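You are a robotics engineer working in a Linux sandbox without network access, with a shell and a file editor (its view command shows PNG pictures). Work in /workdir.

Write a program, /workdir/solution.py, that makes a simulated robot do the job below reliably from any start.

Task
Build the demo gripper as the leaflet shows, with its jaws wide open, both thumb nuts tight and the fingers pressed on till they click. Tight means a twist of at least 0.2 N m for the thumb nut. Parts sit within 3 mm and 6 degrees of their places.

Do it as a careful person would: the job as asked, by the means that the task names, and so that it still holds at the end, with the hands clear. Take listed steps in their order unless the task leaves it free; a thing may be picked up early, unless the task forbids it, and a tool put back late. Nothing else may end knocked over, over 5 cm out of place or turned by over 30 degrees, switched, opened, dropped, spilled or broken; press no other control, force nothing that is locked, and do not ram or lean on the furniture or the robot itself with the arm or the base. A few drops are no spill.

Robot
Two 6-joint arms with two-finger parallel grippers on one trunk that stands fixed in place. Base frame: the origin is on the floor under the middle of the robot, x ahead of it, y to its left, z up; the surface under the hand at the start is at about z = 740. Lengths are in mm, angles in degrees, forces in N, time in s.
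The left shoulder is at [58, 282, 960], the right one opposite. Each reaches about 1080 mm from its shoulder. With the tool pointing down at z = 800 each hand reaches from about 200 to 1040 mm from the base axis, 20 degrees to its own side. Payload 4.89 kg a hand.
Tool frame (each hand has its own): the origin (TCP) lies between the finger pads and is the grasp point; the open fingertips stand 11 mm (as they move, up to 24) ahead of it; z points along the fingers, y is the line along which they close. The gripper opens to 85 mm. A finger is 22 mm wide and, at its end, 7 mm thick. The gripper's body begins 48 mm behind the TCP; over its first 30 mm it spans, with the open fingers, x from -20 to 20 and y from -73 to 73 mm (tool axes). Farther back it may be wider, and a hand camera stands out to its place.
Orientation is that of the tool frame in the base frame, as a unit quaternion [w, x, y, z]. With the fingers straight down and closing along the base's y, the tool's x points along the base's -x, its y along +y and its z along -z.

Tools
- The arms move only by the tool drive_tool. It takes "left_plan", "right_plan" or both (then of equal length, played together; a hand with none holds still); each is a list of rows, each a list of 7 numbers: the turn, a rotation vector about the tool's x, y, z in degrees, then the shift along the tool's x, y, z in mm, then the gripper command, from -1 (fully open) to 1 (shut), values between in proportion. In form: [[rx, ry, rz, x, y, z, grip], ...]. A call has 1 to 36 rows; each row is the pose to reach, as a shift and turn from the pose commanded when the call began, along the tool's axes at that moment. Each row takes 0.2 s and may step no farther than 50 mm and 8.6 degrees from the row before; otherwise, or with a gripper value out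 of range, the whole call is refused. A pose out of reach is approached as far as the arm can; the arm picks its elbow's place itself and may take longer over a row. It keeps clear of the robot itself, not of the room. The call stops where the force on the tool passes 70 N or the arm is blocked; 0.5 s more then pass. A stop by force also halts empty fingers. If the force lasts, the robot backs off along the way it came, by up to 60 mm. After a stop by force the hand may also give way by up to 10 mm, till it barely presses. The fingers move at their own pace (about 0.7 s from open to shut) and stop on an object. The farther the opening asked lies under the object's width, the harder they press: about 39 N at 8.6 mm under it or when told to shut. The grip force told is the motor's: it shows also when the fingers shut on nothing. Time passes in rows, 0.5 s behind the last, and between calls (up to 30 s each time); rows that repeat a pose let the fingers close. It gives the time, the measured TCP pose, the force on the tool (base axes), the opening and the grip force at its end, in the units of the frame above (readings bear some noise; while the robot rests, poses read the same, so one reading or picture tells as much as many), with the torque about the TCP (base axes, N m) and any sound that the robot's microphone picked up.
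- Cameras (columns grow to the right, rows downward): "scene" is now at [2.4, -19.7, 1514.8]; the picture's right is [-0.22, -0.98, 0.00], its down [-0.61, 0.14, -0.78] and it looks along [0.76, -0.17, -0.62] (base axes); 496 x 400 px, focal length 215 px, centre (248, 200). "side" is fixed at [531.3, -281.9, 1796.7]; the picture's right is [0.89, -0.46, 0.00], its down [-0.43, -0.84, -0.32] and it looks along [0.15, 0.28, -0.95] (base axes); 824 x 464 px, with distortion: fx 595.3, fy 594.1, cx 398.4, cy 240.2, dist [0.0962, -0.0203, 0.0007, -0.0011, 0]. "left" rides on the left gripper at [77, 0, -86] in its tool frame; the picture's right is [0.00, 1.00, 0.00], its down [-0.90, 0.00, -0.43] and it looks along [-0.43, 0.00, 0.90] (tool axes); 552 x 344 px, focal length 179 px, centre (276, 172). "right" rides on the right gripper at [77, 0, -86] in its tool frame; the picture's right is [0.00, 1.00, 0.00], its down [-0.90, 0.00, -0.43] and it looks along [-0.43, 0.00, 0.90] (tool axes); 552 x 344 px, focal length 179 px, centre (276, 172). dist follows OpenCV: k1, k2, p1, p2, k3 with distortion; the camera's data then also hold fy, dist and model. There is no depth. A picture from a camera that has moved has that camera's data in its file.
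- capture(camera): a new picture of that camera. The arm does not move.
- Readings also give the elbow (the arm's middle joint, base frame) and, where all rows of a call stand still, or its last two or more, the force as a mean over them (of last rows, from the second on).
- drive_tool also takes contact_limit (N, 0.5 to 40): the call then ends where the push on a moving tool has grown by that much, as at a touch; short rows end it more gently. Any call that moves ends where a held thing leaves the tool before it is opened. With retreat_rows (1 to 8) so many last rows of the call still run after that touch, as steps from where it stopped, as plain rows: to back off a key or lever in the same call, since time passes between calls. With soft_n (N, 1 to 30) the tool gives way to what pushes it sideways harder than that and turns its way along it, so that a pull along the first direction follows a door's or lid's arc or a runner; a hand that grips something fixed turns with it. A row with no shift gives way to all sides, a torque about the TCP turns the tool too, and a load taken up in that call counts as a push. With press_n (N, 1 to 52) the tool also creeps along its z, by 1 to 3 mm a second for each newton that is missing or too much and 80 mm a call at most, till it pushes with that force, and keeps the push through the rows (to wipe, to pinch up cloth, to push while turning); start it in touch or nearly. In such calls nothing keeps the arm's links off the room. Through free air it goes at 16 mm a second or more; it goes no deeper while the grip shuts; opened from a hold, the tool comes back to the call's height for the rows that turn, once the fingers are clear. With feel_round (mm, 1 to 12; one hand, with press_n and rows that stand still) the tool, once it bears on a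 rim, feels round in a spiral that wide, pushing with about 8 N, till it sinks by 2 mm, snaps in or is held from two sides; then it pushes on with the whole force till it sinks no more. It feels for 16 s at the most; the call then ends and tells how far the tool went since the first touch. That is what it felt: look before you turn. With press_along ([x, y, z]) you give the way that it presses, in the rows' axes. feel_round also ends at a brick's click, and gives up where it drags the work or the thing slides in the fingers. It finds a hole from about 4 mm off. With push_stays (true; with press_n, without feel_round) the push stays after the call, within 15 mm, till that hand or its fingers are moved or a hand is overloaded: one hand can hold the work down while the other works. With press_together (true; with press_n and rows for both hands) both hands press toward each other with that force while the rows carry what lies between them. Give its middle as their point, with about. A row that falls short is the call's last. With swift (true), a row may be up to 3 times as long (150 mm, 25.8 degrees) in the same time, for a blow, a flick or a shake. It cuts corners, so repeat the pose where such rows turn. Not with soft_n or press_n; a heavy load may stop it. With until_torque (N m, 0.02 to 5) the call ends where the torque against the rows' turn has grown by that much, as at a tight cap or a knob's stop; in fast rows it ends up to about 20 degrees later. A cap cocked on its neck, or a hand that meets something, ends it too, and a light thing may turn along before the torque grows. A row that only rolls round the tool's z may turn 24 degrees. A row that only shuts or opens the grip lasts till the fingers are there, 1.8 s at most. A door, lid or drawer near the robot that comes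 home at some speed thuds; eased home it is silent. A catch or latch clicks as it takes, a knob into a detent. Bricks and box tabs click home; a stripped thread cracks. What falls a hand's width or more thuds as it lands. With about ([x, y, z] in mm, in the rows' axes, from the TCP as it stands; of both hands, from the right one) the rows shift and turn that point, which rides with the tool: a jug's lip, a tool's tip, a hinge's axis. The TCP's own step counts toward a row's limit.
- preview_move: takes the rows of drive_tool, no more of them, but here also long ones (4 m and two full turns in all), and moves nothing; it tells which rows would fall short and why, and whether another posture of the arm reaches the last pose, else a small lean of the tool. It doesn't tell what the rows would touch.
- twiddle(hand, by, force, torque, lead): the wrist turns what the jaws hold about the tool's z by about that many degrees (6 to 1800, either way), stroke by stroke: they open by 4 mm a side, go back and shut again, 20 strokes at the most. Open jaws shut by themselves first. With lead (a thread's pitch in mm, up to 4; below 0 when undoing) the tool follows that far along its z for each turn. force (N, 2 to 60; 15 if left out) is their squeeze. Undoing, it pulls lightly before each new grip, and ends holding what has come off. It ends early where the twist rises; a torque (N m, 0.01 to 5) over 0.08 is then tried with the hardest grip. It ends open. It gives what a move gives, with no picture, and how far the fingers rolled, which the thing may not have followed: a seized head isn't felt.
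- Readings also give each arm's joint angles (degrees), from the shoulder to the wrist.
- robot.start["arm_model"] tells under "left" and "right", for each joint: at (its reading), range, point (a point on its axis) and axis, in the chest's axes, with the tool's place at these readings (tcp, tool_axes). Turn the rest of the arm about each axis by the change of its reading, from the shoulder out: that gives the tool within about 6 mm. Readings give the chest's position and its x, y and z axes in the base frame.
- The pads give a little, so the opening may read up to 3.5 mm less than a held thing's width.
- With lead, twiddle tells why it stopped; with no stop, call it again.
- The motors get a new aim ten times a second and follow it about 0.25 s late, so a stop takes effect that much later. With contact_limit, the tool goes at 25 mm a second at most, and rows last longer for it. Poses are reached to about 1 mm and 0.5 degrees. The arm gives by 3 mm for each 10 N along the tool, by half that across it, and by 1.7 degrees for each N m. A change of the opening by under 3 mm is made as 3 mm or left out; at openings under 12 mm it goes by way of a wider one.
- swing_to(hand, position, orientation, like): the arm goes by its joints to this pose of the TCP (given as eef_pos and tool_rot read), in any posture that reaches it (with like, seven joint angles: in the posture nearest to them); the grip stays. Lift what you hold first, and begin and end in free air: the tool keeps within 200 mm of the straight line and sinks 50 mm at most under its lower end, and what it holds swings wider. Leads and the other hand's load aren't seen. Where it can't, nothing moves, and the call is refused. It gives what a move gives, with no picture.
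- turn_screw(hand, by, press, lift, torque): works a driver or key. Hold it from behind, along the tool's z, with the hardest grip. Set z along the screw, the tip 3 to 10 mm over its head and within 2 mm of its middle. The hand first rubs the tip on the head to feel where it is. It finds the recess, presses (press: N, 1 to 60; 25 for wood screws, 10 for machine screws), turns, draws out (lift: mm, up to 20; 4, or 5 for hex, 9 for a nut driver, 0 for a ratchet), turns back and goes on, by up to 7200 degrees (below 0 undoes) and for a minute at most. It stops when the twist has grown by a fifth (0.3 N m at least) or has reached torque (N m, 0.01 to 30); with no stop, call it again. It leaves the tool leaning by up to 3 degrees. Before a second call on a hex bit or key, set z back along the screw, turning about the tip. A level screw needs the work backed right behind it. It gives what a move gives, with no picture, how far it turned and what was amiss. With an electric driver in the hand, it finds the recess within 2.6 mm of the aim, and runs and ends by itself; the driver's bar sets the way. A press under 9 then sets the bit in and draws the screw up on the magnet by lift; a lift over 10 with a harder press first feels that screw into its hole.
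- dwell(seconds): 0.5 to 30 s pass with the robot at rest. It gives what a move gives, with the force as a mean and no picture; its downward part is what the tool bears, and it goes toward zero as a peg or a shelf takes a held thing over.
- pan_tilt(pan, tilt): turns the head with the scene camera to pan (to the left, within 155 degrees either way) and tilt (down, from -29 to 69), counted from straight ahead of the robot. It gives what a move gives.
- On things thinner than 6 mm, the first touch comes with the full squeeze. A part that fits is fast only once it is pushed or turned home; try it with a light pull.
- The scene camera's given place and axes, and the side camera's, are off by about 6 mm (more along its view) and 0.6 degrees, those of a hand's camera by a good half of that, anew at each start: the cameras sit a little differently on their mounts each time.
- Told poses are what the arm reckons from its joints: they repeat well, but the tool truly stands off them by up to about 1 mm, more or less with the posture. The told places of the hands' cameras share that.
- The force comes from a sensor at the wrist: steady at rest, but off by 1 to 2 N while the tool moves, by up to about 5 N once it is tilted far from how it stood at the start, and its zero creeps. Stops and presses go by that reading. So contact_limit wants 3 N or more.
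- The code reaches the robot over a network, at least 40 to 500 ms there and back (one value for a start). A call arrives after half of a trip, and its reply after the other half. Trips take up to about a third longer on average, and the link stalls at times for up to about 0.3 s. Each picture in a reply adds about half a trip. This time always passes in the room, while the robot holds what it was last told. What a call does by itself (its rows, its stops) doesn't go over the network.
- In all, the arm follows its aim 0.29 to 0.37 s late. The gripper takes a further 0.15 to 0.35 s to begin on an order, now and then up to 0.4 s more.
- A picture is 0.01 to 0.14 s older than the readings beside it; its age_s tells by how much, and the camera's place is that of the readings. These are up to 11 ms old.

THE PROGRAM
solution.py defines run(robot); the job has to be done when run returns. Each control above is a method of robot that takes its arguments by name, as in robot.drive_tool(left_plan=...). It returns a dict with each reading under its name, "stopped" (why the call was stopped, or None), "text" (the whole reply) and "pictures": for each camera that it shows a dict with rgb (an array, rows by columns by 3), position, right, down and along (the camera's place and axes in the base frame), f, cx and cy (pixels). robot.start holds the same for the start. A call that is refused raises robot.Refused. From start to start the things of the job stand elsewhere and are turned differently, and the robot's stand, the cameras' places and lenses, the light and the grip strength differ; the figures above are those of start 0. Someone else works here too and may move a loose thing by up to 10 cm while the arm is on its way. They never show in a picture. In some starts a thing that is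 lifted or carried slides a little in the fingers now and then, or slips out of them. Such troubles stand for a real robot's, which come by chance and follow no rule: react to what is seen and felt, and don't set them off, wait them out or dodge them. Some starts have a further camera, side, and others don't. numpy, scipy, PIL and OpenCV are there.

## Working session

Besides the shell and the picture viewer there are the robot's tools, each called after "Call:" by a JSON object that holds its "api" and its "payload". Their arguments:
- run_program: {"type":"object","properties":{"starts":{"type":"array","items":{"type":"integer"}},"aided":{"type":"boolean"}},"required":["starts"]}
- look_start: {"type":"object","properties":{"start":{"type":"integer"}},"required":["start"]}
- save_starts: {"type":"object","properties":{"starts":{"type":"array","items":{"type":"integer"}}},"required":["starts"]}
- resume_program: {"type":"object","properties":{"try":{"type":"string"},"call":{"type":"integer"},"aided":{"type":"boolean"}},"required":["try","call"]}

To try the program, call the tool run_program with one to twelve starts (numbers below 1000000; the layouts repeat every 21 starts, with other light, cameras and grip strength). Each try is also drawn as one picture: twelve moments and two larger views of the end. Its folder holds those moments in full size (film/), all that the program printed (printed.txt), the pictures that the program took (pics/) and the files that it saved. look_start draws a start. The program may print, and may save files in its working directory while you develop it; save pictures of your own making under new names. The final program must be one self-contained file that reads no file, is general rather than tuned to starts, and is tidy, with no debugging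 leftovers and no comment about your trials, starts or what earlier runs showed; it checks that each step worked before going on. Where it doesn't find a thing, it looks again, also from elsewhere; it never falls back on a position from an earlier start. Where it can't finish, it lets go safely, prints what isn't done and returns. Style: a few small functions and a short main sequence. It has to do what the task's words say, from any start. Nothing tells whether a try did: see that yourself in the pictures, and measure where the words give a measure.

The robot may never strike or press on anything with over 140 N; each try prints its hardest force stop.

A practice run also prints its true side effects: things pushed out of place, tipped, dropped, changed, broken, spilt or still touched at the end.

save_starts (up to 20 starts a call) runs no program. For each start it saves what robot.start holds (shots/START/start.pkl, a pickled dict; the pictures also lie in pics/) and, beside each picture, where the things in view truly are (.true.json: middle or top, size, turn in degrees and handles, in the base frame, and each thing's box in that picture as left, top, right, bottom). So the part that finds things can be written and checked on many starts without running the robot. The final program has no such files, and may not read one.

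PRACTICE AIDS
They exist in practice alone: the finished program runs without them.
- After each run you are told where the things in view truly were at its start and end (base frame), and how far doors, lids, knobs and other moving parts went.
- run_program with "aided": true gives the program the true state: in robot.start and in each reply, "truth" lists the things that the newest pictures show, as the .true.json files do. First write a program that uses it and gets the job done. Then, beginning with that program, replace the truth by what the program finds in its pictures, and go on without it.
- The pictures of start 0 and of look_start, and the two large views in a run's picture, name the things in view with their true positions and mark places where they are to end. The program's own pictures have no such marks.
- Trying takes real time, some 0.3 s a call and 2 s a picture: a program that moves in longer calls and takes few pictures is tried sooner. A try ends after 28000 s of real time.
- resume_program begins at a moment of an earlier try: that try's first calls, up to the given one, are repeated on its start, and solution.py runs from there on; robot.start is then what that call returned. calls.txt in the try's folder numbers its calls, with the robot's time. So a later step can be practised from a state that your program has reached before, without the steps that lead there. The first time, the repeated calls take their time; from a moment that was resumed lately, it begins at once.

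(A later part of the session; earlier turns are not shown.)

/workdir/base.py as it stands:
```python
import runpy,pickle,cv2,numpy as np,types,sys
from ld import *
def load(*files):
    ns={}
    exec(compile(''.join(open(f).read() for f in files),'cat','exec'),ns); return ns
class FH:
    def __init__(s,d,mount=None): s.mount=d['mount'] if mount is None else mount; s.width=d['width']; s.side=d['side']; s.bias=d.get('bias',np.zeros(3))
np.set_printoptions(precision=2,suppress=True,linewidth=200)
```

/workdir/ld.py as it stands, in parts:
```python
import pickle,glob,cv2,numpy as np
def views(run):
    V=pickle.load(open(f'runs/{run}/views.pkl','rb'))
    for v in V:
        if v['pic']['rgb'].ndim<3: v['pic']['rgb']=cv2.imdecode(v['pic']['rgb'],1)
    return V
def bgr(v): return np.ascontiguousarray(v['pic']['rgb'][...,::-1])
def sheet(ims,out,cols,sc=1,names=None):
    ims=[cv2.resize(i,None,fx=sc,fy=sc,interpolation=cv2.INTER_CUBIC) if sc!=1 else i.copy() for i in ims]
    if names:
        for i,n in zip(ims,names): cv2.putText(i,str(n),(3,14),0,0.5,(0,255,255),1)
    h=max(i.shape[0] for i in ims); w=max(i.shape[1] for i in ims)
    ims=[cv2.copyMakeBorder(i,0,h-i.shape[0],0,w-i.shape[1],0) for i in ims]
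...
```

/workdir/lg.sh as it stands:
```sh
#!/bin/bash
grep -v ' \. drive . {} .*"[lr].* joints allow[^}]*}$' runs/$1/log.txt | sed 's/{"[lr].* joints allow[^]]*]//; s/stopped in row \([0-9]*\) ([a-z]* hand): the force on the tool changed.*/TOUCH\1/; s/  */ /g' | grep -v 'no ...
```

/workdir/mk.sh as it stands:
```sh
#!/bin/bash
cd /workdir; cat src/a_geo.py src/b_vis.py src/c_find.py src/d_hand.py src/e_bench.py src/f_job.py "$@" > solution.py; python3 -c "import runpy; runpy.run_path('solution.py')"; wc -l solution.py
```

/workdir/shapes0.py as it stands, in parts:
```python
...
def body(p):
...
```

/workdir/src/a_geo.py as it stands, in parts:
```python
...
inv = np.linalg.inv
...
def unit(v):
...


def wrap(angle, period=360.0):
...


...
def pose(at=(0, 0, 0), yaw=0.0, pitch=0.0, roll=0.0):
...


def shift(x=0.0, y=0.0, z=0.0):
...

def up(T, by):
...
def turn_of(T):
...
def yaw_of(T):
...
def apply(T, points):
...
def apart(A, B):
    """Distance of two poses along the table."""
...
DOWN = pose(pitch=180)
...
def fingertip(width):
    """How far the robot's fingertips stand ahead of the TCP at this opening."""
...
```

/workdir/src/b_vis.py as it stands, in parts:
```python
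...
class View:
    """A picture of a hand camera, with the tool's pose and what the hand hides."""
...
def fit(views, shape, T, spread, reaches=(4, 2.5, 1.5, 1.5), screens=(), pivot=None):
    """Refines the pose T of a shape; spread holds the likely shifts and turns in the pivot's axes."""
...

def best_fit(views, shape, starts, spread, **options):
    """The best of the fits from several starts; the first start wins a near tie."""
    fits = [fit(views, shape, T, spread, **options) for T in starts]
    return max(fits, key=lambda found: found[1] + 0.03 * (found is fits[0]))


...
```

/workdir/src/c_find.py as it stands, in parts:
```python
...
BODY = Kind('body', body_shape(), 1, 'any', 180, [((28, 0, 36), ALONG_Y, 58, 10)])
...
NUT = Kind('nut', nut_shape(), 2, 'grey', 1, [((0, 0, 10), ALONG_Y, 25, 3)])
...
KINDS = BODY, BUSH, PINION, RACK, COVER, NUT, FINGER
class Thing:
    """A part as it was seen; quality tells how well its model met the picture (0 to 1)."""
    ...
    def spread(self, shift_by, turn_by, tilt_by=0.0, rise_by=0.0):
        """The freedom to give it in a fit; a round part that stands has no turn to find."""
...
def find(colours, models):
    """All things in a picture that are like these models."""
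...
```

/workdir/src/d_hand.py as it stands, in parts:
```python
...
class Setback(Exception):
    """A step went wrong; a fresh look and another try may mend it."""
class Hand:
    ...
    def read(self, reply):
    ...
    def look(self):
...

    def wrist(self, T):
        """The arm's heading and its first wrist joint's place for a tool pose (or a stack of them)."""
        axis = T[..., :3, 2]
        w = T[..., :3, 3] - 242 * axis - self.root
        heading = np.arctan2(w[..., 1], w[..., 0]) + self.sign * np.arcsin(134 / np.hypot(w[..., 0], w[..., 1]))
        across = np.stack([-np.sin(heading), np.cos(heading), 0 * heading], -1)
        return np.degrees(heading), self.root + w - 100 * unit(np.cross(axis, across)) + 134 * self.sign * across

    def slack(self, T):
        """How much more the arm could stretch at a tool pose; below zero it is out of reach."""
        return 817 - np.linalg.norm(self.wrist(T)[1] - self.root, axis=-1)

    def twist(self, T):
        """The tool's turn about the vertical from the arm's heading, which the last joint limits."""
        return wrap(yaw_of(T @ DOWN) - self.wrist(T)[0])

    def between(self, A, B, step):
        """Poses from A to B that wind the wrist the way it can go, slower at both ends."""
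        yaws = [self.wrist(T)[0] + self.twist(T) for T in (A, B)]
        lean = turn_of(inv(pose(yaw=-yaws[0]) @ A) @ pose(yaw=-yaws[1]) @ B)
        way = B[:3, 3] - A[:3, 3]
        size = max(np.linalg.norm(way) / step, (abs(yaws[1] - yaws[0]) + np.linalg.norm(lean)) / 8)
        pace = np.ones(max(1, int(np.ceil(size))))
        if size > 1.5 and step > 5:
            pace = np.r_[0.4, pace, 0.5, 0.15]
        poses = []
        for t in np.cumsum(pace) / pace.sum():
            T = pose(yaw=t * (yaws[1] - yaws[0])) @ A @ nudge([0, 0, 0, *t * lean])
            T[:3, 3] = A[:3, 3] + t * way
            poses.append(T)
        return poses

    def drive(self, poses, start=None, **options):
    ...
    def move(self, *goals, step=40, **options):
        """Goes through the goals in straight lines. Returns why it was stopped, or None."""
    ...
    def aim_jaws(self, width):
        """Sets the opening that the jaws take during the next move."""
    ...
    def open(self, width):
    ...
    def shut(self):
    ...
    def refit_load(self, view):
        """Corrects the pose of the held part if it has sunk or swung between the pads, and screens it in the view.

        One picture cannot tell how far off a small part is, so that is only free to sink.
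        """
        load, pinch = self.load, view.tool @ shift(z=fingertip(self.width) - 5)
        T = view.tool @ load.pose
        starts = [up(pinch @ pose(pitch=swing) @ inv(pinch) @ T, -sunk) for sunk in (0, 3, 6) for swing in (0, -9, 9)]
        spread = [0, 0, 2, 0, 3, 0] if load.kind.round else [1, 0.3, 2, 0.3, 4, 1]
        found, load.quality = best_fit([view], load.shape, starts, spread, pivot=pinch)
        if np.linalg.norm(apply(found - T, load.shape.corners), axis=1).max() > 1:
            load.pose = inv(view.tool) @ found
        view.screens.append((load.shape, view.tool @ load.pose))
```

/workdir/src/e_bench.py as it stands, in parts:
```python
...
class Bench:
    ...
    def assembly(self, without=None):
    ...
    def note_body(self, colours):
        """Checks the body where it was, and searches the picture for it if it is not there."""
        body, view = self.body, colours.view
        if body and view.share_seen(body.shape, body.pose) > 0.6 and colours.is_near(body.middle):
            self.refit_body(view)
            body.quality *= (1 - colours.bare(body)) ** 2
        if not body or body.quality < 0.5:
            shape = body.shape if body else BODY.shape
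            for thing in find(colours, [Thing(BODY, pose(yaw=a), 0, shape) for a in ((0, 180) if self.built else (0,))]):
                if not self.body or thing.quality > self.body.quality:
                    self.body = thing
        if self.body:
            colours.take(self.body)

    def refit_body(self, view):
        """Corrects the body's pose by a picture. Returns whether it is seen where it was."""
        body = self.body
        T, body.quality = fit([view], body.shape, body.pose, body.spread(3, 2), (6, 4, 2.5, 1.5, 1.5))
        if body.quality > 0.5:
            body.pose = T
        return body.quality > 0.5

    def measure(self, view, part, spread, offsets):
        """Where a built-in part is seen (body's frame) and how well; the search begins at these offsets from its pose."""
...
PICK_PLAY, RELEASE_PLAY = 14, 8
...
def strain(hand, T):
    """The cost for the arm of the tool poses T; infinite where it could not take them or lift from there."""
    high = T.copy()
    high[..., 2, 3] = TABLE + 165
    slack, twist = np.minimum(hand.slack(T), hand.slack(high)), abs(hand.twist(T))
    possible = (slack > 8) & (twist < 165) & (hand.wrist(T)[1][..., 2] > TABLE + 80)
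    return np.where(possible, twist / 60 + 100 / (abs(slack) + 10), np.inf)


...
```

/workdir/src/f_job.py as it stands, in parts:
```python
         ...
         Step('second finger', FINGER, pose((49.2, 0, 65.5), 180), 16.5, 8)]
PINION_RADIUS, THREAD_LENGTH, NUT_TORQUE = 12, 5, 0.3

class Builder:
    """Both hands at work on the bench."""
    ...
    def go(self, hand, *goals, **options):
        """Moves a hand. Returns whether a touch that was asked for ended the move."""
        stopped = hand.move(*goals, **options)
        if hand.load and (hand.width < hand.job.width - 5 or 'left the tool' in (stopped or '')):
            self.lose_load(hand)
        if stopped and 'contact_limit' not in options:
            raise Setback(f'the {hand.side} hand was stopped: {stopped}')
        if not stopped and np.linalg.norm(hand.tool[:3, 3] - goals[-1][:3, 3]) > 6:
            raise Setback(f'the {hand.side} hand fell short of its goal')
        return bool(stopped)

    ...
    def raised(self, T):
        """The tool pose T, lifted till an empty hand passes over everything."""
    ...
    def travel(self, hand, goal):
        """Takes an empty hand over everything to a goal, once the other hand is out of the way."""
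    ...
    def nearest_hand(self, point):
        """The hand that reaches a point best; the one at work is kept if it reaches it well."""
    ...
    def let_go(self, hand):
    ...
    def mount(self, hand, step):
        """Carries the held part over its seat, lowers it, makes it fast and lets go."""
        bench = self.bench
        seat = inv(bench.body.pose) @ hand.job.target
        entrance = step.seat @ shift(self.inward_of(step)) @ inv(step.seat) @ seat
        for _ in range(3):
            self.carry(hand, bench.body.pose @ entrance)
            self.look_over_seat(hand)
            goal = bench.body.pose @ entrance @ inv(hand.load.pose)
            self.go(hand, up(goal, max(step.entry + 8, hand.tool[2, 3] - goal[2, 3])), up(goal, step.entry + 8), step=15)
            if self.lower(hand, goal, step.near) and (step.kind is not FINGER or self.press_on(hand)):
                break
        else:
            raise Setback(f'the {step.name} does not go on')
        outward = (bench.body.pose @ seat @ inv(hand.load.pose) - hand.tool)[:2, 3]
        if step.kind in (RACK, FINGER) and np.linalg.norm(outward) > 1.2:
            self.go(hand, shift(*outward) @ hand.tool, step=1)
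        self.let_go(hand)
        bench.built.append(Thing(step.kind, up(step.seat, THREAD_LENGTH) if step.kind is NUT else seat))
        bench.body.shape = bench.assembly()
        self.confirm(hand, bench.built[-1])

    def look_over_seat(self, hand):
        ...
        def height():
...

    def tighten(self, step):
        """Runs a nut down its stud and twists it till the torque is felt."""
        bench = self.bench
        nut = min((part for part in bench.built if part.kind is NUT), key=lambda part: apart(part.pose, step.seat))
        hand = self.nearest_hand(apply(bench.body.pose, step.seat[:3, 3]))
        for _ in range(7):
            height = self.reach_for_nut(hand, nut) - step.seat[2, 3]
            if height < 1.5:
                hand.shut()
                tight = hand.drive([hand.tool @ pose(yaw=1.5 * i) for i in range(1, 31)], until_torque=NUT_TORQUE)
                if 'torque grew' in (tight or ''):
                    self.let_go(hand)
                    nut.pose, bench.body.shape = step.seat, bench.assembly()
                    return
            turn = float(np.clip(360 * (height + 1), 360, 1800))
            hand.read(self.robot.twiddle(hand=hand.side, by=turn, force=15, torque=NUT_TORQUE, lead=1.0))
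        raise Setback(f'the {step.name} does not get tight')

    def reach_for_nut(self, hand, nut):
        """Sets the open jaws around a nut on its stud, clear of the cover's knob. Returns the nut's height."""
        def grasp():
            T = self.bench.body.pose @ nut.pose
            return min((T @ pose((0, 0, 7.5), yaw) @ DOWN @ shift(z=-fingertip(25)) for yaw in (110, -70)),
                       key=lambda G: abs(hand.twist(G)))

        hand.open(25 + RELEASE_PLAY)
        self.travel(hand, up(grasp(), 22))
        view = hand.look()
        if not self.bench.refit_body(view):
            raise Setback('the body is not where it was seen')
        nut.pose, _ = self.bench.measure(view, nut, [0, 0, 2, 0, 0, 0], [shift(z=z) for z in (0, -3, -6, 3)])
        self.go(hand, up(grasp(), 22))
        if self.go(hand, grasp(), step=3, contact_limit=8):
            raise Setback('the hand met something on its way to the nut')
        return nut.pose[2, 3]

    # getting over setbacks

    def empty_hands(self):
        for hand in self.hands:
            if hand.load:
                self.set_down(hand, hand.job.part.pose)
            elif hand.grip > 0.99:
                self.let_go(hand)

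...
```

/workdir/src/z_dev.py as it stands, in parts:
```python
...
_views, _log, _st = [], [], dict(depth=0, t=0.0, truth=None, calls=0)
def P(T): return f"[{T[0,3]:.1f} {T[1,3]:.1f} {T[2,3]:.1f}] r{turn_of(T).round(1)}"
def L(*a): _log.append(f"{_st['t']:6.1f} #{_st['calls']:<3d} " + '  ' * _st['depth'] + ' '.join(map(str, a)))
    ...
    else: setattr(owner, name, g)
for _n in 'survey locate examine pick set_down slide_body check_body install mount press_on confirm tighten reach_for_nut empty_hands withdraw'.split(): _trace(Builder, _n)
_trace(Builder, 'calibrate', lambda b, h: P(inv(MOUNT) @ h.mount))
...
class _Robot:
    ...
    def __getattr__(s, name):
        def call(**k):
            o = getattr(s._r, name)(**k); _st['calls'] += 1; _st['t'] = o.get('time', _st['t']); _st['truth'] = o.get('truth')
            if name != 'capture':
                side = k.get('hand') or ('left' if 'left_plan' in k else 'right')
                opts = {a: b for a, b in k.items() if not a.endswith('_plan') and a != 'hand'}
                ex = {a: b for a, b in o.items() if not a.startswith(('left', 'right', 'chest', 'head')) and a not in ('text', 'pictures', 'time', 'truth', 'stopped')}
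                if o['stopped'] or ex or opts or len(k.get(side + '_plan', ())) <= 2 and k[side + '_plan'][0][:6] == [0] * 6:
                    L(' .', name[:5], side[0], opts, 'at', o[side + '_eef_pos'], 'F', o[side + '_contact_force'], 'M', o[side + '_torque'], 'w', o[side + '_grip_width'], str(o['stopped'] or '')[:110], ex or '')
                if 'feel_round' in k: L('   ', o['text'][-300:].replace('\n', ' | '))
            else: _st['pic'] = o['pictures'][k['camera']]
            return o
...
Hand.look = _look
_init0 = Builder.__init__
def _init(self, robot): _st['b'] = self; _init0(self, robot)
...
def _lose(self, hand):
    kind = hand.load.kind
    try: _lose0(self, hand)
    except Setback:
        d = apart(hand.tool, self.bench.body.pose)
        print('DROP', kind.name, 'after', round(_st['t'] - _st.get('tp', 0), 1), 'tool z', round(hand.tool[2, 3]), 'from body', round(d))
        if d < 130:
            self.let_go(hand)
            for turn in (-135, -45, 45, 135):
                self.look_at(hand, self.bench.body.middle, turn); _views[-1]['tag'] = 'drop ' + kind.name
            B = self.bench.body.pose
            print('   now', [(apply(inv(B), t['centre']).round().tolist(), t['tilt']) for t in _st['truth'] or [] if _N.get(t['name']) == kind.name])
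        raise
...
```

```bash
cd /workdir && cat > q1.py <<'E'
from base import *
globals().update(load('src/a_geo.py','src/b_vis.py','src/c_find.py','src/d_hand.py'))
K={k.name:k for k in KINDS}
for run in sys.argv[1:]:
  V=views(run)
  for i,d in enumerate(V):
    if not d['load']: continue
    k=K[d['load'][0]]; v=View(d['pic'],FH(d)); T=v.tool@d['load'][1]
    pinch=v.tool@shift(z=fingertip(d['width'])-5)
    tr=min((apply(inv(v.tool),t['centre'])-apply(d['load'][1],k.shape.middle) for t in d['truth'] if k.name in t['name']),key=np.linalg.norm)
    _,s0=fit([v],k.shape,T,[0,0,0.01,0,0,0],pivot=pinch)
    o=f'{run[4:]} {i} {k.name:6s} true {tr.round(1)} s0 {s0:.2f}'
    F,s1=best_fit([v],k.shape,[up(T,-z) for z in (0,3,6)],[0,0,2,0,0,0],pivot=pinch); o+=f' sink {s1:.2f} {(F-T)[2,3]:5.1f}'
    F,s1=best_fit([v],k.shape,[up(T,-z) for z in (0,3,6)],[0,.5,2,0,0,0],pivot=pinch); o+=f' sink+y {s1:.2f} {(F-T)[2,3]:5.1f}'
    starts=[up(pinch @ pose(pitch=swing) @ inv(pinch) @ T, -sunk) for sunk in (0, 3, 6) for swing in (0, -9, 9)]
    F,s2=best_fit([v],k.shape,starts,[0, 0, 2, 0, 3, 0] if k.round else [1, 0.3, 2, 0.3, 4, 1],pivot=pinch)
    print(o,f'free {s2:.2f}',(F-T)[:3,3].round(1),turn_of(inv(T)@F).round(0))
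E
python3 q1.py 012_start11 012_start8 012_start1 012_start0
```

```text
start11 15 bush   true [ 0.1 -1.  -1.2] s0 0.38 sink 0.48   1.2 sink+y 0.50   1.2 free 0.48 [ 0.  -0.   1.2] [ 0. -0. -0.]
start11 20 pinion true [ 1.6  0.5 -0.6] s0 0.47 sink 0.51  -0.6 sink+y 0.51  -0.5 free 0.51 [ 0.1  0.  -0.5] [-0. -1.  0.]
start11 25 rack   true [-0.  -0.4  0.1] s0 0.60 sink 0.60  -0.1 sink+y 0.61  -0.1 free 0.63 [-0.  -0.2  0.7] [ 2. -0. -0.]
start11 30 rack   true [ 0.2 -1.1  0.3] s0 0.70 sink 0.71   0.2 sink+y 0.71   0.2 free 0.72 [-0.  -0.1  0.1] [-0.  0.  0.]
start11 35 cover  true [ 0.7 -0.9  0.5] s0 0.73 sink 0.73   0.1 sink+y 0.73   0.1 free 0.73 [0.  0.  0.1] [ 0.  0. -0.]
start11 40 nut    true [ 0.7 -0.  -0.3] s0 0.64 sink 0.64  -0.1 sink+y 0.64  -0.1 free 0.65 [ 0.5  0.1 -0.3] [-1. -2. -0.]
start11 49 nut    true [ 0.3  0.4 -0.5] s0 0.51 sink 0.54  -0.7 sink+y 0.54  -0.7 free 0.62 [-0.1 -0.1 -1.1] [-1.  3. -0.]
start11 61 finger true [ 1.9 -0.7 -0.4] s0 0.55 sink 0.55   0.0 sink+y 0.58   1.0 free 0.64 [-3.8 -0.   2. ] [-0.  9. -0.]
start11 65 finger true [ 0.4 -1.2  0.4] s0 0.43 sink 0.43  -0.0 sink+y 0.44  -0.0 free 0.49 [-1.   0.5  1.2] [ 0. -0. -0.]
start11 70 finger true [ 1.  -0.5  0.2] s0 0.38 sink 0.39   0.3 sink+y 0.43  -7.0 free 0.47 [-1.1  0.6  1.3] [ 0.  0. -0.]
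start11 71 finger true [-0.3  0.7 -7.9] s0 0.19 sink 0.28  -6.6 sink+y 0.37   1.6 free 0.37 [-0.3 -0.2  2.3] [ 0. -3. -1.]
start11 76 finger true [ 0.7 -0.5  0.1] s0 0.40 sink 0.41   0.1 sink+y 0.41   0.1 free 0.48 [-1.   0.5  1.5] [ 0. -1. -0.]
start11 77 finger true [ 1.2  0.8 -8.6] s0 0.26 sink 0.39   5.4 sink+y 0.40   5.5 free 0.43 [-0.4  0.6  5.1] [ 0. -5.  0.]
start11 82 finger true [ 0.8 -0.4  1.7] s0 0.33 sink 0.38  -1.1 sink+y 0.38  -1.1 free 0.48 [-1.3  0.8  0.1] [ 0.  0. -0.]
start11 83 finger true [ 0.5  0.4 -9.8] s0 0.23 sink 0.24   2.9 sink+y 0.26   3.0 free 0.33 [ 0.4 -0.   4. ] [-0. -4.  1.]
start11 103 finger true [ 0.7 -0.5 -0.4] s0 0.41 sink 0.41   0.0 sink+y 0.41   0.0 free 0.48 [-1.   0.5  1.3] [ 0. -0. -0.]
start11 104 finger true [-0.4  1.2 -5.1] s0 0.24 sink 0.46   4.6 sink+y 0.47   4.6 free 0.49 [ 1.2 -1.1  6.4] [ 0.  5. -0.]
start8 15 bush   true [ 0.7  1.2 -0.9] s0 0.51 sink 0.51   0.0 sink+y 0.52  -0.0 free 0.51 [0.1 0.  0. ] [ 0. -0. -0.]
start8 19 bush   true [-0.3  0.1 -0.7] s0 0.40 sink 0.48   1.2 sink+y 0.49   1.3 free 0.47 [ 0.  -0.   1.2] [ 0. -0. -0.]
start8 24 pinion true [ 0.2  0.7 -0.5] s0 0.58 sink 0.58  -0.1 sink+y 0.59  -0.1 free 0.58 [-0.1  0.  -0.1] [ 0.  1. -0.]
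start8 29 rack   true [-0.4 -0.1  0.7] s0 0.47 sink 0.54  -1.3 sink+y 0.55  -1.3 free 0.69 [-1.6 -0.1 -0.7] [ 4.  0. -0.]
start8 34 rack   true [ 0.4  0.3 -0.4] s0 0.67 sink 0.67   0.1 sink+y 0.67   0.1 free 0.67 [-0.1  0.  -0.1] [-1. -0.  0.]
start8 39 cover  true [ 0.  -0.1  4.2] s0 0.21 sink 0.33  -3.6 sink+y 0.33  -3.3 free 0.78 [ 0.1  0.1 -3.8] [-0.  0. -3.]
start8 44 nut    true [ 0.3 -0.5 -0.2] s0 0.78 sink 0.79   0.0 sink+y 0.79   0.0 free 0.78 [-0.1 -0.1  0. ] [-0.  1.  0.]
start8 54 nut    true [-0.6  0.7  0.3] s0 0.71 sink 0.71  -0.0 sink+y 0.72  -0.0 free 0.74 [-0.2  0.  -0. ] [ 1.  1. -0.]
start8 58 nut    true [-0.3  0.7 -0.3] s0 0.72 sink 0.72   0.0 sink+y 0.72   0.0 free 0.72 [-0.1  0.   0. ] [-0.  1.  0.]
start8 66 finger true [ 0.  -1.5  0.4] s0 0.48 sink 0.48   0.3 sink+y 0.50   0.3 free 0.57 [-0.9 -0.3  1.4] [-0. -1. -0.]
start8 70 finger true [-0.   0.5  0.1] s0 0.61 sink 0.61   0.0 sink+y 0.61   0.0 free 0.65 [ 0.1 -0.8  0.4] [ 0.  0. -0.]
start8 75 finger true [ 0.7 -0.9 -0.8] s0 0.62 sink 0.62   0.1 sink+y 0.63   0.1 free 0.76 [-0.9 -0.3  1.5] [-0.  1.  0.]
start8 79 finger true [ 0.3  0.  -0.5] s0 0.58 sink 0.58  -0.1 sink+y 0.58  -0.1 free 0.59 [0.1 0.1 0.1] [-0.  0.  0.]
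start8 80 finger true [0.2 0.3 0.5] s0 0.59 sink 0.59   0.0 sink+y 0.60   0.0 free 0.60 [-0.   0.   0.1] [-0.  0.  0.]
start8 85 finger true [ 0.2 -0.4  0.2] s0 0.56 sink 0.56  -0.0 sink+y 0.55  -0.0 free 0.60 [ 0.3 -0.5  0.4] [-0.  1.  0.]
start8 86 finger true [-0.3  0.1 -0.2] s0 0.58 sink 0.58  -0.1 sink+y 0.58  -0.1 free 0.62 [0.6 0.2 0.1] [ 0.  1. -0.]
start8 94 finger true [ 0.7 -0.2 -0.8] s0 0.54 sink 0.54  -0.1 sink+y 0.54  -0.1 free 0.58 [ 0.2 -0.6  0.4] [0. 1. 0.]
start8 95 finger true [ 0.1  0.2 -0.2] s0 0.56 sink 0.57  -0.1 sink+y 0.58  -0.1 free 0.61 [ 0.2 -0.   0.3] [0. 1. 0.]
start8 100 finger true [-0.4  0.5 -0.3] s0 0.45 sink 0.45   0.3 sink+y 0.46   0.3 free 0.50 [ 0.3 -0.7  1.2] [ 0.  2. -0.]
start8 101 finger true [-0.9  1.5  1.6] s0 0.52 sink 0.54   0.2 sink+y 0.55   0.2 free 0.59 [-0.9 -0.4  0.5] [-0. -1.  0.]
start1 18 bush   true [-0.6 -0.6 -0.5] s0 0.56 sink 0.58   0.4 sink+y 0.58   0.4 free 0.57 [0.  0.  0.4] [ 0. -0.  0.]
start1 23 pinion true [ 0.  -0.2 -0.9] s0 0.58 sink 0.60  -0.2 sink+y 0.60  -0.2 free 0.60 [-0.1 -0.  -0.3] [-0.  1. -0.]
start1 28 rack   true [ 0.1 -1.  -0.1] s0 0.80 sink 0.80   0.1 sink+y 0.81   0.2 free 0.81 [0.1 0.1 0.2] [-0. -0. -0.]
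start1 33 rack   true [ 0.9 -0.5  0.4] s0 0.72 sink 0.72   0.1 sink+y 0.72   0.1 free 0.73 [-0.2  0.   0.2] [-0.  0.  0.]
start1 38 cover  true [ 0.7 -0.2 -0.3] s0 0.72 sink 0.77   0.6 sink+y 0.77   0.6 free 0.78 [-0.3  0.1  0.7] [ 0.  0. -0.]
start1 42 cover  true [-0.5  0.2 -0.5] s0 0.71 sink 0.71   0.2 sink+y 0.71   0.2 free 0.77 [-0.6  0.1  0.7] [ 0.  0. -0.]
start1 47 nut    true [-0.5 -0.9 -0.4] s0 0.71 sink 0.72   0.3 sink+y 0.75   0.3 free 0.74 [-0.2 -0.1  0.2] [ 0.  1. -0.]
start1 56 nut    true [-0.5 -0.3  0.3] s0 0.74 sink 0.75  -0.2 sink+y 0.75  -0.2 free 0.75 [ 0.   0.  -0.2] [ 0. -0.  0.]
start1 65 finger true [-0.3  0.3  0.4] s0 0.59 sink 0.60   0.1 sink+y 0.60   0.1 free 0.66 [-0.7  0.2  1.4] [-0.  1.  0.]
start1 84 finger true [ 0.1 -0.  -0.3] s0 0.58 sink 0.58   0.1 sink+y 0.61   0.1 free 0.65 [-0.8  0.1  1.4] [0. 1. 0.]
start1 85 finger true [0.1 1.  1.3] s0 0.65 sink 0.65  -0.1 sink+y 0.65  -0.1 free 0.67 [-0.1 -0.2  0.2] [ 0.  1. -0.]
start1 93 finger true [ 0.1 -0.3 -0.6] s0 0.60 sink 0.60   0.1 sink+y 0.61   0.1 free 0.67 [-0.5  0.1  1.2] [ 0.  1. -0.]
start1 94 finger true [-0.4  0.8  1.7] s0 0.65 sink 0.65  -0.1 sink+y 0.65  -0.1 free 0.67 [-0.1 -0.1  0.2] [-0.  0. -0.]
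start1 102 finger true [ 0.   0.9 -0.5] s0 0.58 sink 0.58  -0.0 sink+y 0.60  -0.0 free 0.69 [-0.9  0.2  1.5] [-0.  1. -0.]
start1 103 finger true [-0.4  0.4  1.2] s0 0.68 sink 0.68   0.0 sink+y 0.68   0.0 free 0.69 [ 0.1 -0.1  0.1] [-0.  0. -0.]
start0 15 bush   true [-0.9 -0.2 -0.2] s0 0.50 sink 0.50   0.2 sink+y 0.54   0.1 free 0.57 [-2.4 -0.6  0.7] [-2.  7. -0.]
start0 19 bush   true [-0.2 -0.5 -0.8] s0 0.55 sink 0.55  -0.1 sink+y 0.62  -0.1 free 0.55 [-0.  -0.  -0.1] [-0.  0.  0.]
start0 24 pinion true [ 0.6 -0.4 -0.5] s0 0.58 sink 0.59  -0.2 sink+y 0.59  -0.2 free 0.59 [-0.   0.  -0.3] [ 0.  0. -0.]
start0 29 rack   true [-0.6 -0.1  0.1] s0 0.68 sink 0.68   0.0 sink+y 0.69   0.0 free 0.70 [ 0.5 -0.2 -0.4] [-0.  0.  0.]
start0 34 rack   true [ 0.5  0.1 -0.1] s0 0.71 sink 0.71   0.0 sink+y 0.72   0.0 free 0.74 [-0.1  0.  -0.1] [-0. -0.  0.]
start0 39 cover  true [0.4 0.1 0.1] s0 0.74 sink 0.74   0.1 sink+y 0.74   0.1 free 0.76 [0.1 0.1 0.1] [-0. -0. -0.]
start0 44 nut    true [-0.6 -0.3 -0.2] s0 0.63 sink 0.63  -0.1 sink+y 0.63  -0.1 free 0.64 [ 0.3  0.1 -0.2] [-0. -2. -0.]
start0 53 nut    true [-0.2 -0.   0.3] s0 0.72 sink 0.74  -0.2 sink+y 0.73  -0.2 free 0.74 [-0.  -0.  -0.2] [ 0.  0. -0.]
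start0 63 finger true [-1.  -0.1  0.7] s0 0.62 sink 0.62   0.1 sink+y 0.62   0.1 free 0.68 [-0.2 -0.3  0.6] [ 0.  1. -0.]
start0 68 finger true [ 0.7 -0.6  0.2] s0 0.57 sink 0.58  -0.1 sink+y 0.57  -0.1 free 0.64 [0.2 0.6 1. ] [ 0.  1. -0.]
start0 69 finger true [ 0.1 -0.7  1.2] s0 0.66 sink 0.67   0.1 sink+y 0.67   0.1 free 0.67 [0.  0.  0.2] [-0.  0.  0.]
start0 74 finger true [ 0.6  0.8 -1. ] s0 0.54 sink 0.54   0.1 sink+y 0.54   0.1 free 0.58 [-0.2 -0.5  0.9] [ 0.  0. -0.]
```

```bash
cd /workdir && python3 - <<'E'
import re
def sub(f,a,b):
    s=open(f).read(); assert s.count(a)==1,(f,a,s.count(a)); open(f,'w').write(s.replace(a,b))
# vision
sub('src/b_vis.py','''def best_fit(''','''def match(views, shape, T, screens=()):
    """The score of a shape just as it is posed."""
    return fit(views, shape, T, [0, 0, 0.01, 0, 0, 0], (1.5,), screens)[1]


def best_fit(''')
sub('src/d_hand.py','''        if np.linalg.norm(apply(found - T, load.shape.corners), axis=1).max() > 1:
''','''        if load.quality > match([view], load.shape, T) + 0.12:
''')
sub('src/d_hand.py','''        """The tool's turn about the vertical from the arm's heading, which the last joint limits."""
        return wrap(yaw_of(T @ DOWN) - self.wrist(T)[0])
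''','''        """The angle of the last joint at a tool pose."""
        outward = T[..., :3, 3] - 242 * T[..., :3, 2] - self.wrist(T)[1]
        return np.degrees(np.arctan2(-(T[..., :3, 1] * outward).sum(-1), -(T[..., :3, 0] * outward).sum(-1)))
''')
s=open('src/d_hand.py').read()
a=s.index('    def wrist'); b=s.index('    def between')
s=s[:a]+'''    def wrist(self, T):
        """The arm's heading, its first wrist joint's place and the second one's axis for a tool pose (or a stack)."""
        axis = T[..., :3, 2]
        w = T[..., :3, 3] - 242 * axis - self.root
        heading = np.arctan2(w[..., 1], w[..., 0]) + self.sign * np.arcsin(134 / np.hypot(w[..., 0], w[..., 1]))
        across = np.stack([-np.sin(heading), np.cos(heading), 0 * heading], -1)
        outward = unit(np.cross(axis, across))
        return np.degrees(heading), self.root + w - 100 * outward + 134 * self.sign * across, outward

    def slack(self, T):
        """How much more the arm could stretch at a tool pose; below zero it is out of reach."""
        return 817 - np.linalg.norm(self.wrist(T)[1] - self.root, axis=-1)

    def twist(self, T):
        """The angle of the last joint at a tool pose."""
        outward = self.wrist(T)[2]
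        return np.degrees(np.arctan2(-(T[..., :3, 1] * outward).sum(-1), -(T[..., :3, 0] * outward).sum(-1)))

'''+s[b:]
open('src/d_hand.py','w').write(s)
sub('src/e_bench.py','(twist < 165)','(twist < 160)')
sub('src/e_bench.py','''            shape = body.shape if body else BODY.shape
            for thing in find(colours, [Thing(BODY, pose(yaw=a), 0, shape) for a in ((0, 180) if self.built else (0,))]):
''','''            model = Thing(BODY, pose(yaw=yaw_of(body.pose) - 90), 0, body.shape) if body else Thing(BODY, np.eye(4))
            for thing in find(colours, [model]):
''')
sub('src/e_bench.py','''        body = self.body
        T, body.quality = fit([view], body.shape, body.pose, body.spread(3, 2), (6, 4, 2.5, 1.5, 1.5))
        if body.quality > 0.5:
            body.pose = T
        return body.quality > 0.5
''','''        body, options = self.body, dict(spread=self.body.spread(3, 2), reaches=(6, 4, 2.5, 1.5, 1.5))
        T, body.quality = fit([view], body.shape, body.pose, **options)
        if body.quality < 0.5:
            starts = [body.pose @ pose((x, y, 0), yaw) for yaw in (0, -7, 7)
                      for x, y in ((0, 0), (-6, 0), (6, 0), (0, -6), (0, 6))]
            T, body.quality = best_fit([view], body.shape, starts, **options)
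        if body.quality > 0.43:
            body.pose = T
        return body.quality > 0.43
''')
sub('src/f_job.py','''        stopped = hand.move(*goals, **options)
        if hand.load and''','''        def shortfall():
            return np.linalg.norm(hand.tool[:3, 3] - goals[-1][:3, 3])

        stopped = hand.move(*goals, **options)
        if not stopped and shortfall() > 3:
            stopped = hand.move(goals[-1], **options)
        if hand.load and''')
sub('src/f_job.py','np.linalg.norm(hand.tool[:3, 3] - goals[-1][:3, 3]) > 6:','shortfall() > 6:')
sub('src/f_job.py','''        self.let_go(hand)
        bench.built.append(Thing(step.kind, up(step.seat, THREAD_LENGTH) if step.kind is NUT else seat))
        bench.body.shape = bench.assembly()
''','''        bench.built.append(Thing(step.kind, up(step.seat, THREAD_LENGTH) if step.kind is NUT else seat))
        bench.body.shape = bench.assembly()
        self.let_go(hand)
''')
s=open('src/f_job.py').read()
a=s.index('    def tighten'); b=s.index('    # getting over')
s=s[:a]+'''    def tighten(self, step):
        """Runs a nut down its stud in strokes that keep clear of the cover's knob, till the torque is felt."""
        bench = self.bench
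        nut = min((part for part in bench.built if part.kind is NUT), key=lambda part: apart(part.pose, step.seat))
        hand = self.nearest_hand(apply(bench.body.pose, step.seat[:3, 3]))
        middles = [step.seat @ pose((0, 0, 7.5), yaw) @ DOWN @ shift(z=-fingertip(25)) for yaw in (90, -90)]
        grasp = min(middles, key=lambda G: abs(hand.twist(bench.body.pose @ G))) @ pose(yaw=-STROKE / 2)
        hand.aim_jaws(25 + RELEASE_PLAY)
        self.travel(hand, up(bench.body.pose @ grasp, 22))
        for _ in range(40):
            self.look_at_nut(hand, nut)
            goal = bench.body.pose @ grasp
            self.go(hand, up(goal, hand.tool[2, 3] - goal[2, 3]))
            if hand.tool[2, 3] - goal[2, 3] > 1.5 and self.go(hand, goal, step=3, contact_limit=8):
                raise Setback(f'the hand met something on its way to the {step.name}')
            if self.twist_nut(hand) and self.look_at_nut(hand, nut) < step.seat[2, 3] + 1.5:
                return self.go(hand, self.raised(hand.tool))
        raise Setback(f'the {step.name} does not get tight')

    def look_at_nut(self, hand, nut):
        """Follows the body and a nut on its stud by a picture. Returns the nut's height."""
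        view = hand.look()
        if not self.bench.refit_body(view):
            raise Setback('the body is not where it was seen')
        nut.pose, _ = self.bench.measure(view, nut, [0, 0, 2, 0, 0, 0], [shift(z=z) for z in (0, -2.5, 2.5)])
        self.bench.body.shape = self.bench.assembly()
        return nut.pose[2, 3]

    def twist_nut(self, hand):
        """One stroke on the nut between the jaws. Returns whether the torque of a tight nut ended it."""
        hand.shut()
        if abs(hand.width - 25) > 3:
            raise Setback('the nut is not between the pads as it should be')
        stopped = hand.drive([hand.tool @ pose(yaw=a) for a in np.linspace(0, STROKE, 19)[1:]], until_torque=NUT_TORQUE)
        hand.open(25 + RELEASE_PLAY)
        return 'torque grew' in (stopped or '')

'''+s[b:]
s=s.replace('PINION_RADIUS, THREAD_LENGTH, NUT_TORQUE = 12, 5, 0.3','PINION_RADIUS, THREAD_LENGTH, NUT_TORQUE, STROKE = 12, 5, 0.3, 100')
open('src/f_job.py','w').write(s)
sub('src/z_dev.py','tighten reach_for_nut empty','tighten empty')
sub('src/z_dev.py',"if o['stopped'] or ex or opts or","_st['after'] = 3 if 'press_n' in k else _st.get('after', 0) - 1\n                if _st['after'] > 0 or o['stopped'] or ex or opts or")
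sub('src/z_dev.py',"_init0 = Builder.__init__","""_go0 = Builder.go
def _go(self, hand, *goals, **k):
    try: return _go0(self, hand, *goals, **k)
    except Setback as e:
        if 'short' in str(e): L('SHORT', P(hand.tool), 'goal', P(goals[-1]), 'slack', hand.slack(goals[-1]), 'twist', hand.twist(goals[-1]), _st['text'][:900].replace('\\n', ' | '))
        raise
Builder.go = _go
_init0 = Builder.__init__""")
sub('src/z_dev.py',"_st['truth'] = o.get('truth')","_st['truth'] = o.get('truth'); _st['text'] = o.get('text', '')")
E
./mk.sh src/z_dev.py && python3 p1.py
```

```text
1505 solution.py
0 bush:r15/15:199 r l r l l r r l r 6.7
1 body:r7/7:45 r r l r cover:l15/15:301 r r r r r 4.1
2 r r r r cover:l15/15:231 r r r r r 3.5
3 body:r0/0:45 r r r rack:l0/0:87 r r r r r finger:r0/0:31 r 4.4
4 r l l r l r r body:r15/15:89 finger:r15/15:140 l r 4.1
5 l l r rack:l22/23:215 l l r l r r 3.5
6 r pinion:l0/0:123 r rack:r22/22:248 r rack:l0/0:162 r cover:l7/7:226 r r r r finger:l15/15:163 r 4.8
7 r l r l l r l r body:l15/15:70 finger:l22/22:168 r 3.9
8 bush:l8/8:145 l l l l l nut:l15/15:231 l r finger:r0/0:240 l finger:r0/0:141 l 4.1
9 r r rack:l15/15:148 r rack:l0/0:118 r cover:l0/0:232 r r r r r 4.0
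10 body:r8/8:54 r r r r l r r r r 3.1
11 l l l l l r l finger:l15/15:98 l l 3.2
12 body:l7/7:73 l l rack:r15/15:216 l l l l nut:r0/0:114 l finger:r0/0:101 l l 4.0
13 finger:r0/0:112 body:r7/7:89 r pinion:l0/0:278 r r r cover:l0/0:115 r r r r r 9.1
14 r pinion:l0/0:37 r r rack:l0/0:174 r cover:l8/7:277 r r r finger:r15/15:195 r r 4.1
15 r l l rack:l0/0:156 r l r r finger:l15/15:266 l r 3.5
16 body:l7/7:63 l l l l cover:l22/23:163 l nut:r22/22:276 l r l finger:r0/0:137 l 3.8
17 l l l l l r r r finger:l8/8:102 l 3.0
18 l l rack:r30/30:288 l l cover:l15/15:257 l r l r r 3.5
19 l l l rack:l15/15:177 l cover:l7/7:120 l nut:r8/8:141 r r r r 3.6
20 body:l0/0:41 bush:l30/30:302 l l l l l nut:r8/8:310 l r finger:r30/30:268 l finger:r15/15:330 l 3.9
```

Call:
{"api": "run_program", "payload": {"starts": [42,43,44,45], "aided": true}}

```text
start 42: the program ran to its end; ended at 973 s after 423 calls; force stops 0; side effects: none; picture: runs/013_start42/film.png
truly, at the start (base frame, mm): gripper body middle [687.0, -35.0, 779.0], turned -111.0 degrees; flanged bush middle [933.0, -61.0, 746.0], turned 104.0 degrees; pinion gear middle [656.0, 256.0, 745.0], turned 140.0 degrees; jaw rack middle [652.0, 122.0, 759.0], turned -132.0 degrees; jaw rack middle [829.0, -32.0, 759.0], turned -114.0 degrees; gripper cover middle [802.0, 221.0, 750.0], turned -169.0 degrees; thumb nut middle [880.0, -184.0, 747.0], turned 82.0 degrees; gripper finger middle [827.0, -120.0, 771.0], turned 160.0 degrees; thumb nut middle [756.0, -340.0, 747.0], turned 36.0 degrees; gripper finger middle [875.0, 50.0, 771.0], turned 141.0 degrees
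truly, at the end (base frame, mm): gripper body middle [687.0, -35.0, 779.0], turned -111.0 degrees; flanged bush middle [686.0, -35.0, 792.0], turned 112.0 degrees; pinion gear middle [686.0, -35.0, 793.0], turned 100.0 degrees; jaw rack middle [689.0, -10.0, 802.0], turned -111.0 degrees; jaw rack middle [685.0, -60.0, 802.0], turned 69.0 degrees; gripper cover middle [687.0, -35.0, 809.0], turned 69.0 degrees; thumb nut middle [652.0, -22.0, 812.0], turned 84.0 degrees; gripper finger middle [704.0, 10.0, 836.0], turned -111.0 degrees; thumb nut middle [721.0, -48.0, 812.0], turned 39.0 degrees; gripper finger middle [670.0, -80.0, 836.0], turned 69.0 degrees
The gripper is built.
robot time 973.0 calls 423 picks 10 cpu 96

start 43: the program ran to its end; ended at 1234 s after 528 calls; force stops 0; side effects: none; picture: runs/013_start43/film.png
truly, at the start (base frame, mm): gripper body middle [865.0, -63.0, 779.0], turned -11.0 degrees; flanged bush middle [725.0, -35.0, 746.0], turned -16.0 degrees; pinion gear middle [717.0, 184.0, 745.0], turned 124.0 degrees; jaw rack middle [702.0, -140.0, 759.0], turned 115.0 degrees; jaw rack middle [843.0, 76.0, 759.0], turned 28.0 degrees; gripper cover middle [984.0, 265.0, 750.0], turned -23.0 degrees; thumb nut middle [695.0, -258.0, 747.0], turned 94.0 degrees; gripper finger middle [640.0, 7.0, 771.0], turned 93.0 degrees; thumb nut middle [818.0, -200.0, 747.0], turned -13.0 degrees; gripper finger middle [893.0, -238.0, 771.0], turned 89.0 degrees
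truly, at the end (base frame, mm): gripper body middle [821.0, -89.0, 779.0], turned -18.0 degrees; flanged bush middle [822.0, -89.0, 792.0], turned -3.0 degrees; pinion gear middle [821.0, -88.0, 793.0], turned 133.0 degrees; jaw rack middle [797.0, -88.0, 802.0], turned -18.0 degrees; jaw rack middle [847.0, -89.0, 802.0], turned 162.0 degrees; gripper cover middle [822.0, -88.0, 809.0], turned -18.0 degrees; thumb nut middle [810.0, -124.0, 812.0], turned 48.0 degrees; gripper finger middle [777.0, -74.0, 836.0], turned -18.0 degrees; thumb nut middle [833.0, -53.0, 812.0], turned -3.0 degrees; gripper finger middle [867.0, -103.0, 836.0], turned 162.0 degrees
DROP rack after 2.3 tool z 878 from body 74
   now [([79.0, 76.0, 10.0], 129), ([12.0, -158.0, 19.0], 0)]
Setback: the rack slipped out of the right hand
Setback: the nut is no longer where it was seen
The gripper is built.
robot time 1233.6 calls 528 picks 14 cpu 132

start 44: the program ran to its end; ended at 266 s after 110 calls; force stops 0; side effects: none; picture: runs/013_start44/film.png
truly, at the start (base frame, mm): gripper body middle [832.0, -114.0, 779.0], turned -109.0 degrees; flanged bush middle [715.0, -116.0, 746.0], turned -126.0 degrees; pinion gear middle [623.0, 71.0, 745.0], turned -122.0 degrees; jaw rack middle [672.0, 194.0, 759.0], turned -3.0 degrees; jaw rack middle [729.0, 61.0, 759.0], turned -84.0 degrees; gripper cover middle [951.0, 107.0, 750.0], turned 62.0 degrees; thumb nut middle [947.0, -283.0, 747.0], turned -163.0 degrees; gripper finger middle [771.0, -294.0, 771.0], turned -132.0 degrees; thumb nut middle [729.0, -224.0, 747.0], turned -93.0 degrees; gripper finger middle [773.0, -372.0, 771.0], turned 101.0 degrees
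truly, at the end (base frame, mm): gripper body middle [832.0, -114.0, 779.0], turned -109.0 degrees; flanged bush middle [718.0, -121.0, 746.0], turned -122.0 degrees; pinion gear middle [623.0, 71.0, 745.0], turned -122.0 degrees; jaw rack middle [672.0, 194.0, 759.0], turned -3.0 degrees; jaw rack middle [729.0, 61.0, 759.0], turned -84.0 degrees; gripper cover middle [951.0, 107.0, 750.0], turned 62.0 degrees; thumb nut middle [947.0, -283.0, 747.0], turned -163.0 degrees; gripper finger middle [771.0, -294.0, 771.0], turned -132.0 degrees; thumb nut middle [729.0, -224.0, 747.0], turned -93.0 degrees; gripper finger middle [773.0, -372.0, 771.0], turned 101.0 degrees
Setback: the bush is not between the pads as it should be
Setback: the bush is not between the pads as it should be
Setback: the bush is not between the pads as it should be
Setback: the bush is not between the pads as it should be
Setback: the bush is not between the pads as it should be
Not done: fitting the bush, fitting the pinion, fitting the first rack, fitting the second rack, fitting the cover, fitting the first thumb nut, tightening the first thumb nut, fitting the second thumb nut, tightening the second thumb nut, fitting the first finger, fitting the second finger
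robot time 265.8 calls 110 picks None cpu 31

start 45: the program ran to its end; ended at 1200 s after 442 calls; force stops 0; side effects: none; picture: runs/013_start45/film.png
truly, at the start (base frame, mm): gripper body middle [864.0, -106.0, 779.0], turned 0.0 degrees; flanged bush middle [808.0, 4.0, 746.0], turned 152.0 degrees; pinion gear middle [645.0, 76.0, 745.0], turned -22.0 degrees; jaw rack middle [677.0, 254.0, 759.0], turned -139.0 degrees; jaw rack middle [722.0, -52.0, 759.0], turned 110.0 degrees; gripper cover middle [785.0, 117.0, 750.0], turned 130.0 degrees; thumb nut middle [653.0, -73.0, 747.0], turned -151.0 degrees; gripper finger middle [725.0, -289.0, 771.0], turned -15.0 degrees; thumb nut middle [719.0, -138.0, 747.0], turned -109.0 degrees; gripper finger middle [873.0, -321.0, 771.0], turned -39.0 degrees
truly, at the end (base frame, mm): gripper body middle [848.0, -139.0, 779.0], turned -6.0 degrees; flanged bush middle [848.0, -139.0, 792.0], turned 145.0 degrees; pinion gear middle [849.0, -139.0, 793.0], turned -4.0 degrees; jaw rack middle [825.0, -143.0, 802.0], turned -6.0 degrees; jaw rack middle [873.0, -134.0, 802.0], turned 173.0 degrees; gripper cover middle [849.0, -139.0, 809.0], turned 174.0 degrees; thumb nut middle [852.0, -102.0, 812.0], turned -153.0 degrees; gripper finger middle [802.0, -134.0, 836.0], turned -6.0 degrees; thumb nut middle [845.0, -176.0, 812.0], turned -110.0 degrees; gripper finger middle [896.0, -144.0, 836.0], turned 175.0 degrees
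The gripper is built.
robot time 1199.3 calls 442 picks 11 cpu 99
```

```bash
cd /workdir; ./lg.sh 013_start44 | sed -n '30,62p' | cut -c1-240; ./lg.sh 013_start43 | grep 'until_torque' | sed 's/.*at//' | cut -c1-110 | awk 'NR%3==0 || /stopped/' | head -24
```

```text
 76.8 #30 look view11 l [813.5 -105.5 892.6] r[-91.8 148.2 -13. ] 
 76.8 #30 mount_from_views
 76.8 #30 -> ([76.3 1.4 -84.3] r[-19.9 -20.1 88.5], [831.9 -113.0 739.8] r[ 0. 0. 70.8], 0.70) 
 76.8 #30 -> [1.4 -0.5 2.0] r[ 0. -0.2 0.1] 
 76.8 #30 install . bush
 76.8 #30 locate . bush
 82.0 #32 look view12 l [712.4 -115.8 860.3] r[ 47. 173.6 -0.3] 
 82.0 #32 -> True <body [832.4 -113.0 740.0] r[ 0. 0. 70.6] q0.61> 
 82.0 #32 -> (., (<bush [715.5 -115.3 740.0] r[0. 0. 0.] q0.85>, <rack [733.4 88.3 740.0] r[ 0. 0. -84.1] q0.73>, <nut [725.9 -218.1 740.0] r[0. 0. 0.] q0.31>)) 
 82.0 #32 -> <bush [715.5 -115.3 740.0] r[0. 0. 0.] q0.85> 
 82.0 #32 -> Move(right <bush [715.5 -115.3 740.0] r[0. 0. 0.] q0.85> w12 lean 0/0 twist 1/-2 G[-0.0 -0.0 27.4] r[-23.5 178.5 0. ] -> [832.4 -113.0 787.0] r[ 0. 0. -4.4] True) 
 94.7 #35 look view13 r [717.2 -116.5 811.9] r[ 22.9 -178.5 0. ] 
 94.7 #35 prefit [-0.7 -1.1 0.0] r[0. 0. 0.] 0.68
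 98.9 #37 . drive r {'contact_limit': 8} at [714.3, -116.0, 775.0] F [-0.1, -0.7, 0.1] M [0.11, -0.02, 0.0] w 25.7 
 100.7 #38 !! SETBACK the bush is not between the pads as it should be
 100.7 #38 empty_hands .
 104.5 #40 check_body .
 107.1 #42 look view14 r [832.8 -112.0 893.6] r[ 19.7 -178.7 0.1] 
 107.1 #42 -> True <body [831.3 -114.5 740.0] r[ 0. 0. 70.8] q0.70> 
 107.1 #42 -> (., (<finger [771.8 -294.1 740.0] r[ -0. -0. -135.] q0.53>, <rack [733.1 86.6 740.0] r[ 0. 0. -84.] q0.70>, <nut [728.9 -224.8 740.0] r[0. 0. 0.] q0.84>, <nut [947.1 -283.5 740.0] r[0. 0. 0.] q0.74>, <bush [716.7 -117.8 751.2]
 107.1 #42 install . bush
 107.1 #42 locate . bush
 111.9 #44 look view15 r [716.4 -117.8 860.1] r[-21.7 178.6 0. ] 
 111.9 #44 -> True <body [831.5 -114.6 740.0] r[ 0. 0. 70.7] q0.60> 
 111.9 #44 -> (., (<finger [772.1 -294.5 740.0] r[ -0. -0. -132.6] q0.61>, <bush [713.6 -118.1 751.2] r[-179. 18.7 0. ] q0.89>, <rack [733.1 86.8 740.0] r[ 0. 0. -84.5] q0.68>, <pinion [622.7 70.9 740.0] r[ 0. 0. -1.2] q0.60>, <nut [728.9 -
 111.9 #44 examine . right <bush [713.6 -118.1 751.2] r[-179. 18.7 0. ] q0.89>
 117.7 #46 look view16 r [714.3 -117.8 860.8] r[110.5 142. -0.3] 
 122.2 #48 look view17 r [713.3 -118.5 860.9] r[ 21.8 -178.5 -0.3] 
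 126.8 #50 look view18 r [713.5 -118.2 860.6] r[-141.7 110.5 -0.2] 
 126.8 #50 -> True 
 126.8 #50 -> <bush [715.3 -117.5 740.0] r[0. 0. 0.] q0.77> 
 126.8 #50 -> Move(right <bush [715.3 -117.5 740.0] r[0. 0. 0.] q0.77> w12 lean 0/0 twist 1/-2 G[-0.0 -0.0 27.4] r[-23.5 178.5 0. ] -> [831.5 -114.6 787.0] r[ 0. 0. -4.3] True) 
 133.7 #52 look view19 r [715.3 -117.7 812.1] r[ 23.6 -178.4 0.4] 
 [818.3, -118.5, 836.1] F [0.1, -0.5, -0.8] M [0.09, 0.04, 0.02] w 24.8 
 [818.1, -118.7, 836.3] F [0.9, 0.0, 0.2] M [0.03, 0.13, 0.01] w 24.4 
 [817.7, -119.3, 836.6] F [5.3, 2.8, -0.6] M [0.06, 0.04, 0.02] w 24.4 
 [815.9, -120.6, 836.5] F [1.5, 2.5, -0.3] M [-0.06, 0.07, 0.02] w 24.4 
 [816.8, -120.1, 836.3] F [3.8, -0.3, -0.4] M [0.07, -0.01, 0.01] w 24.4 
 [815.7, -120.7, 836.5] F [-0.3, 0.0, 0.0] M [0.02, 0.0, 0.03] w 24.4 
 [815.7, -121.1, 836.6] F [6.9, 3.3, -0.1] M [-0.06, -0.21, 0.02] w 24.4 
 [811.7, -122.9, 835.3] F [-1.8, -1.7, 0.3] M [-0.18, 0.14, 0.09] w 24.8 
 [809.9, -123.6, 836.0] F [-0.4, 0.4, 0.2] M [0.01, 0.08, -0.1] w 24.4 stopped in row 3 (right hand): the torq
 [832.7, -53.1, 836.2] F [0.4, -0.7, 0.3] M [-0.13, 0.02, 0.02] w 25.2 
 [832.4, -53.0, 836.1] F [-0.4, 0.7, -0.4] M [-0.08, -0.05, 0.03] w 25.2 
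 [832.8, -53.0, 836.2] F [-1.4, -3.3, -0.3] M [-0.03, -0.12, 0.02] w 25.2 
 [832.6, -53.0, 835.6] F [0.6, -0.5, -0.1] M [0.03, 0.06, 0.02] w 25.2 
 [832.6, -52.9, 836.1] F [0.1, -0.4, -0.3] M [0.04, 0.0, 0.02] w 25.2 
 [833.0, -52.6, 835.8] F [3.7, 0.2, 0.2] M [-0.02, 0.06, 0.02] w 25.2 
 [832.7, -52.9, 836.2] F [2.9, -1.9, -0.6] M [0.0, 0.03, 0.03] w 25.2 
 [832.7, -52.8, 836.3] F [0.6, 0.5, -0.4] M [-0.06, 0.06, -0.19] w 24.4 stopped in row 16 (right hand): the to
```

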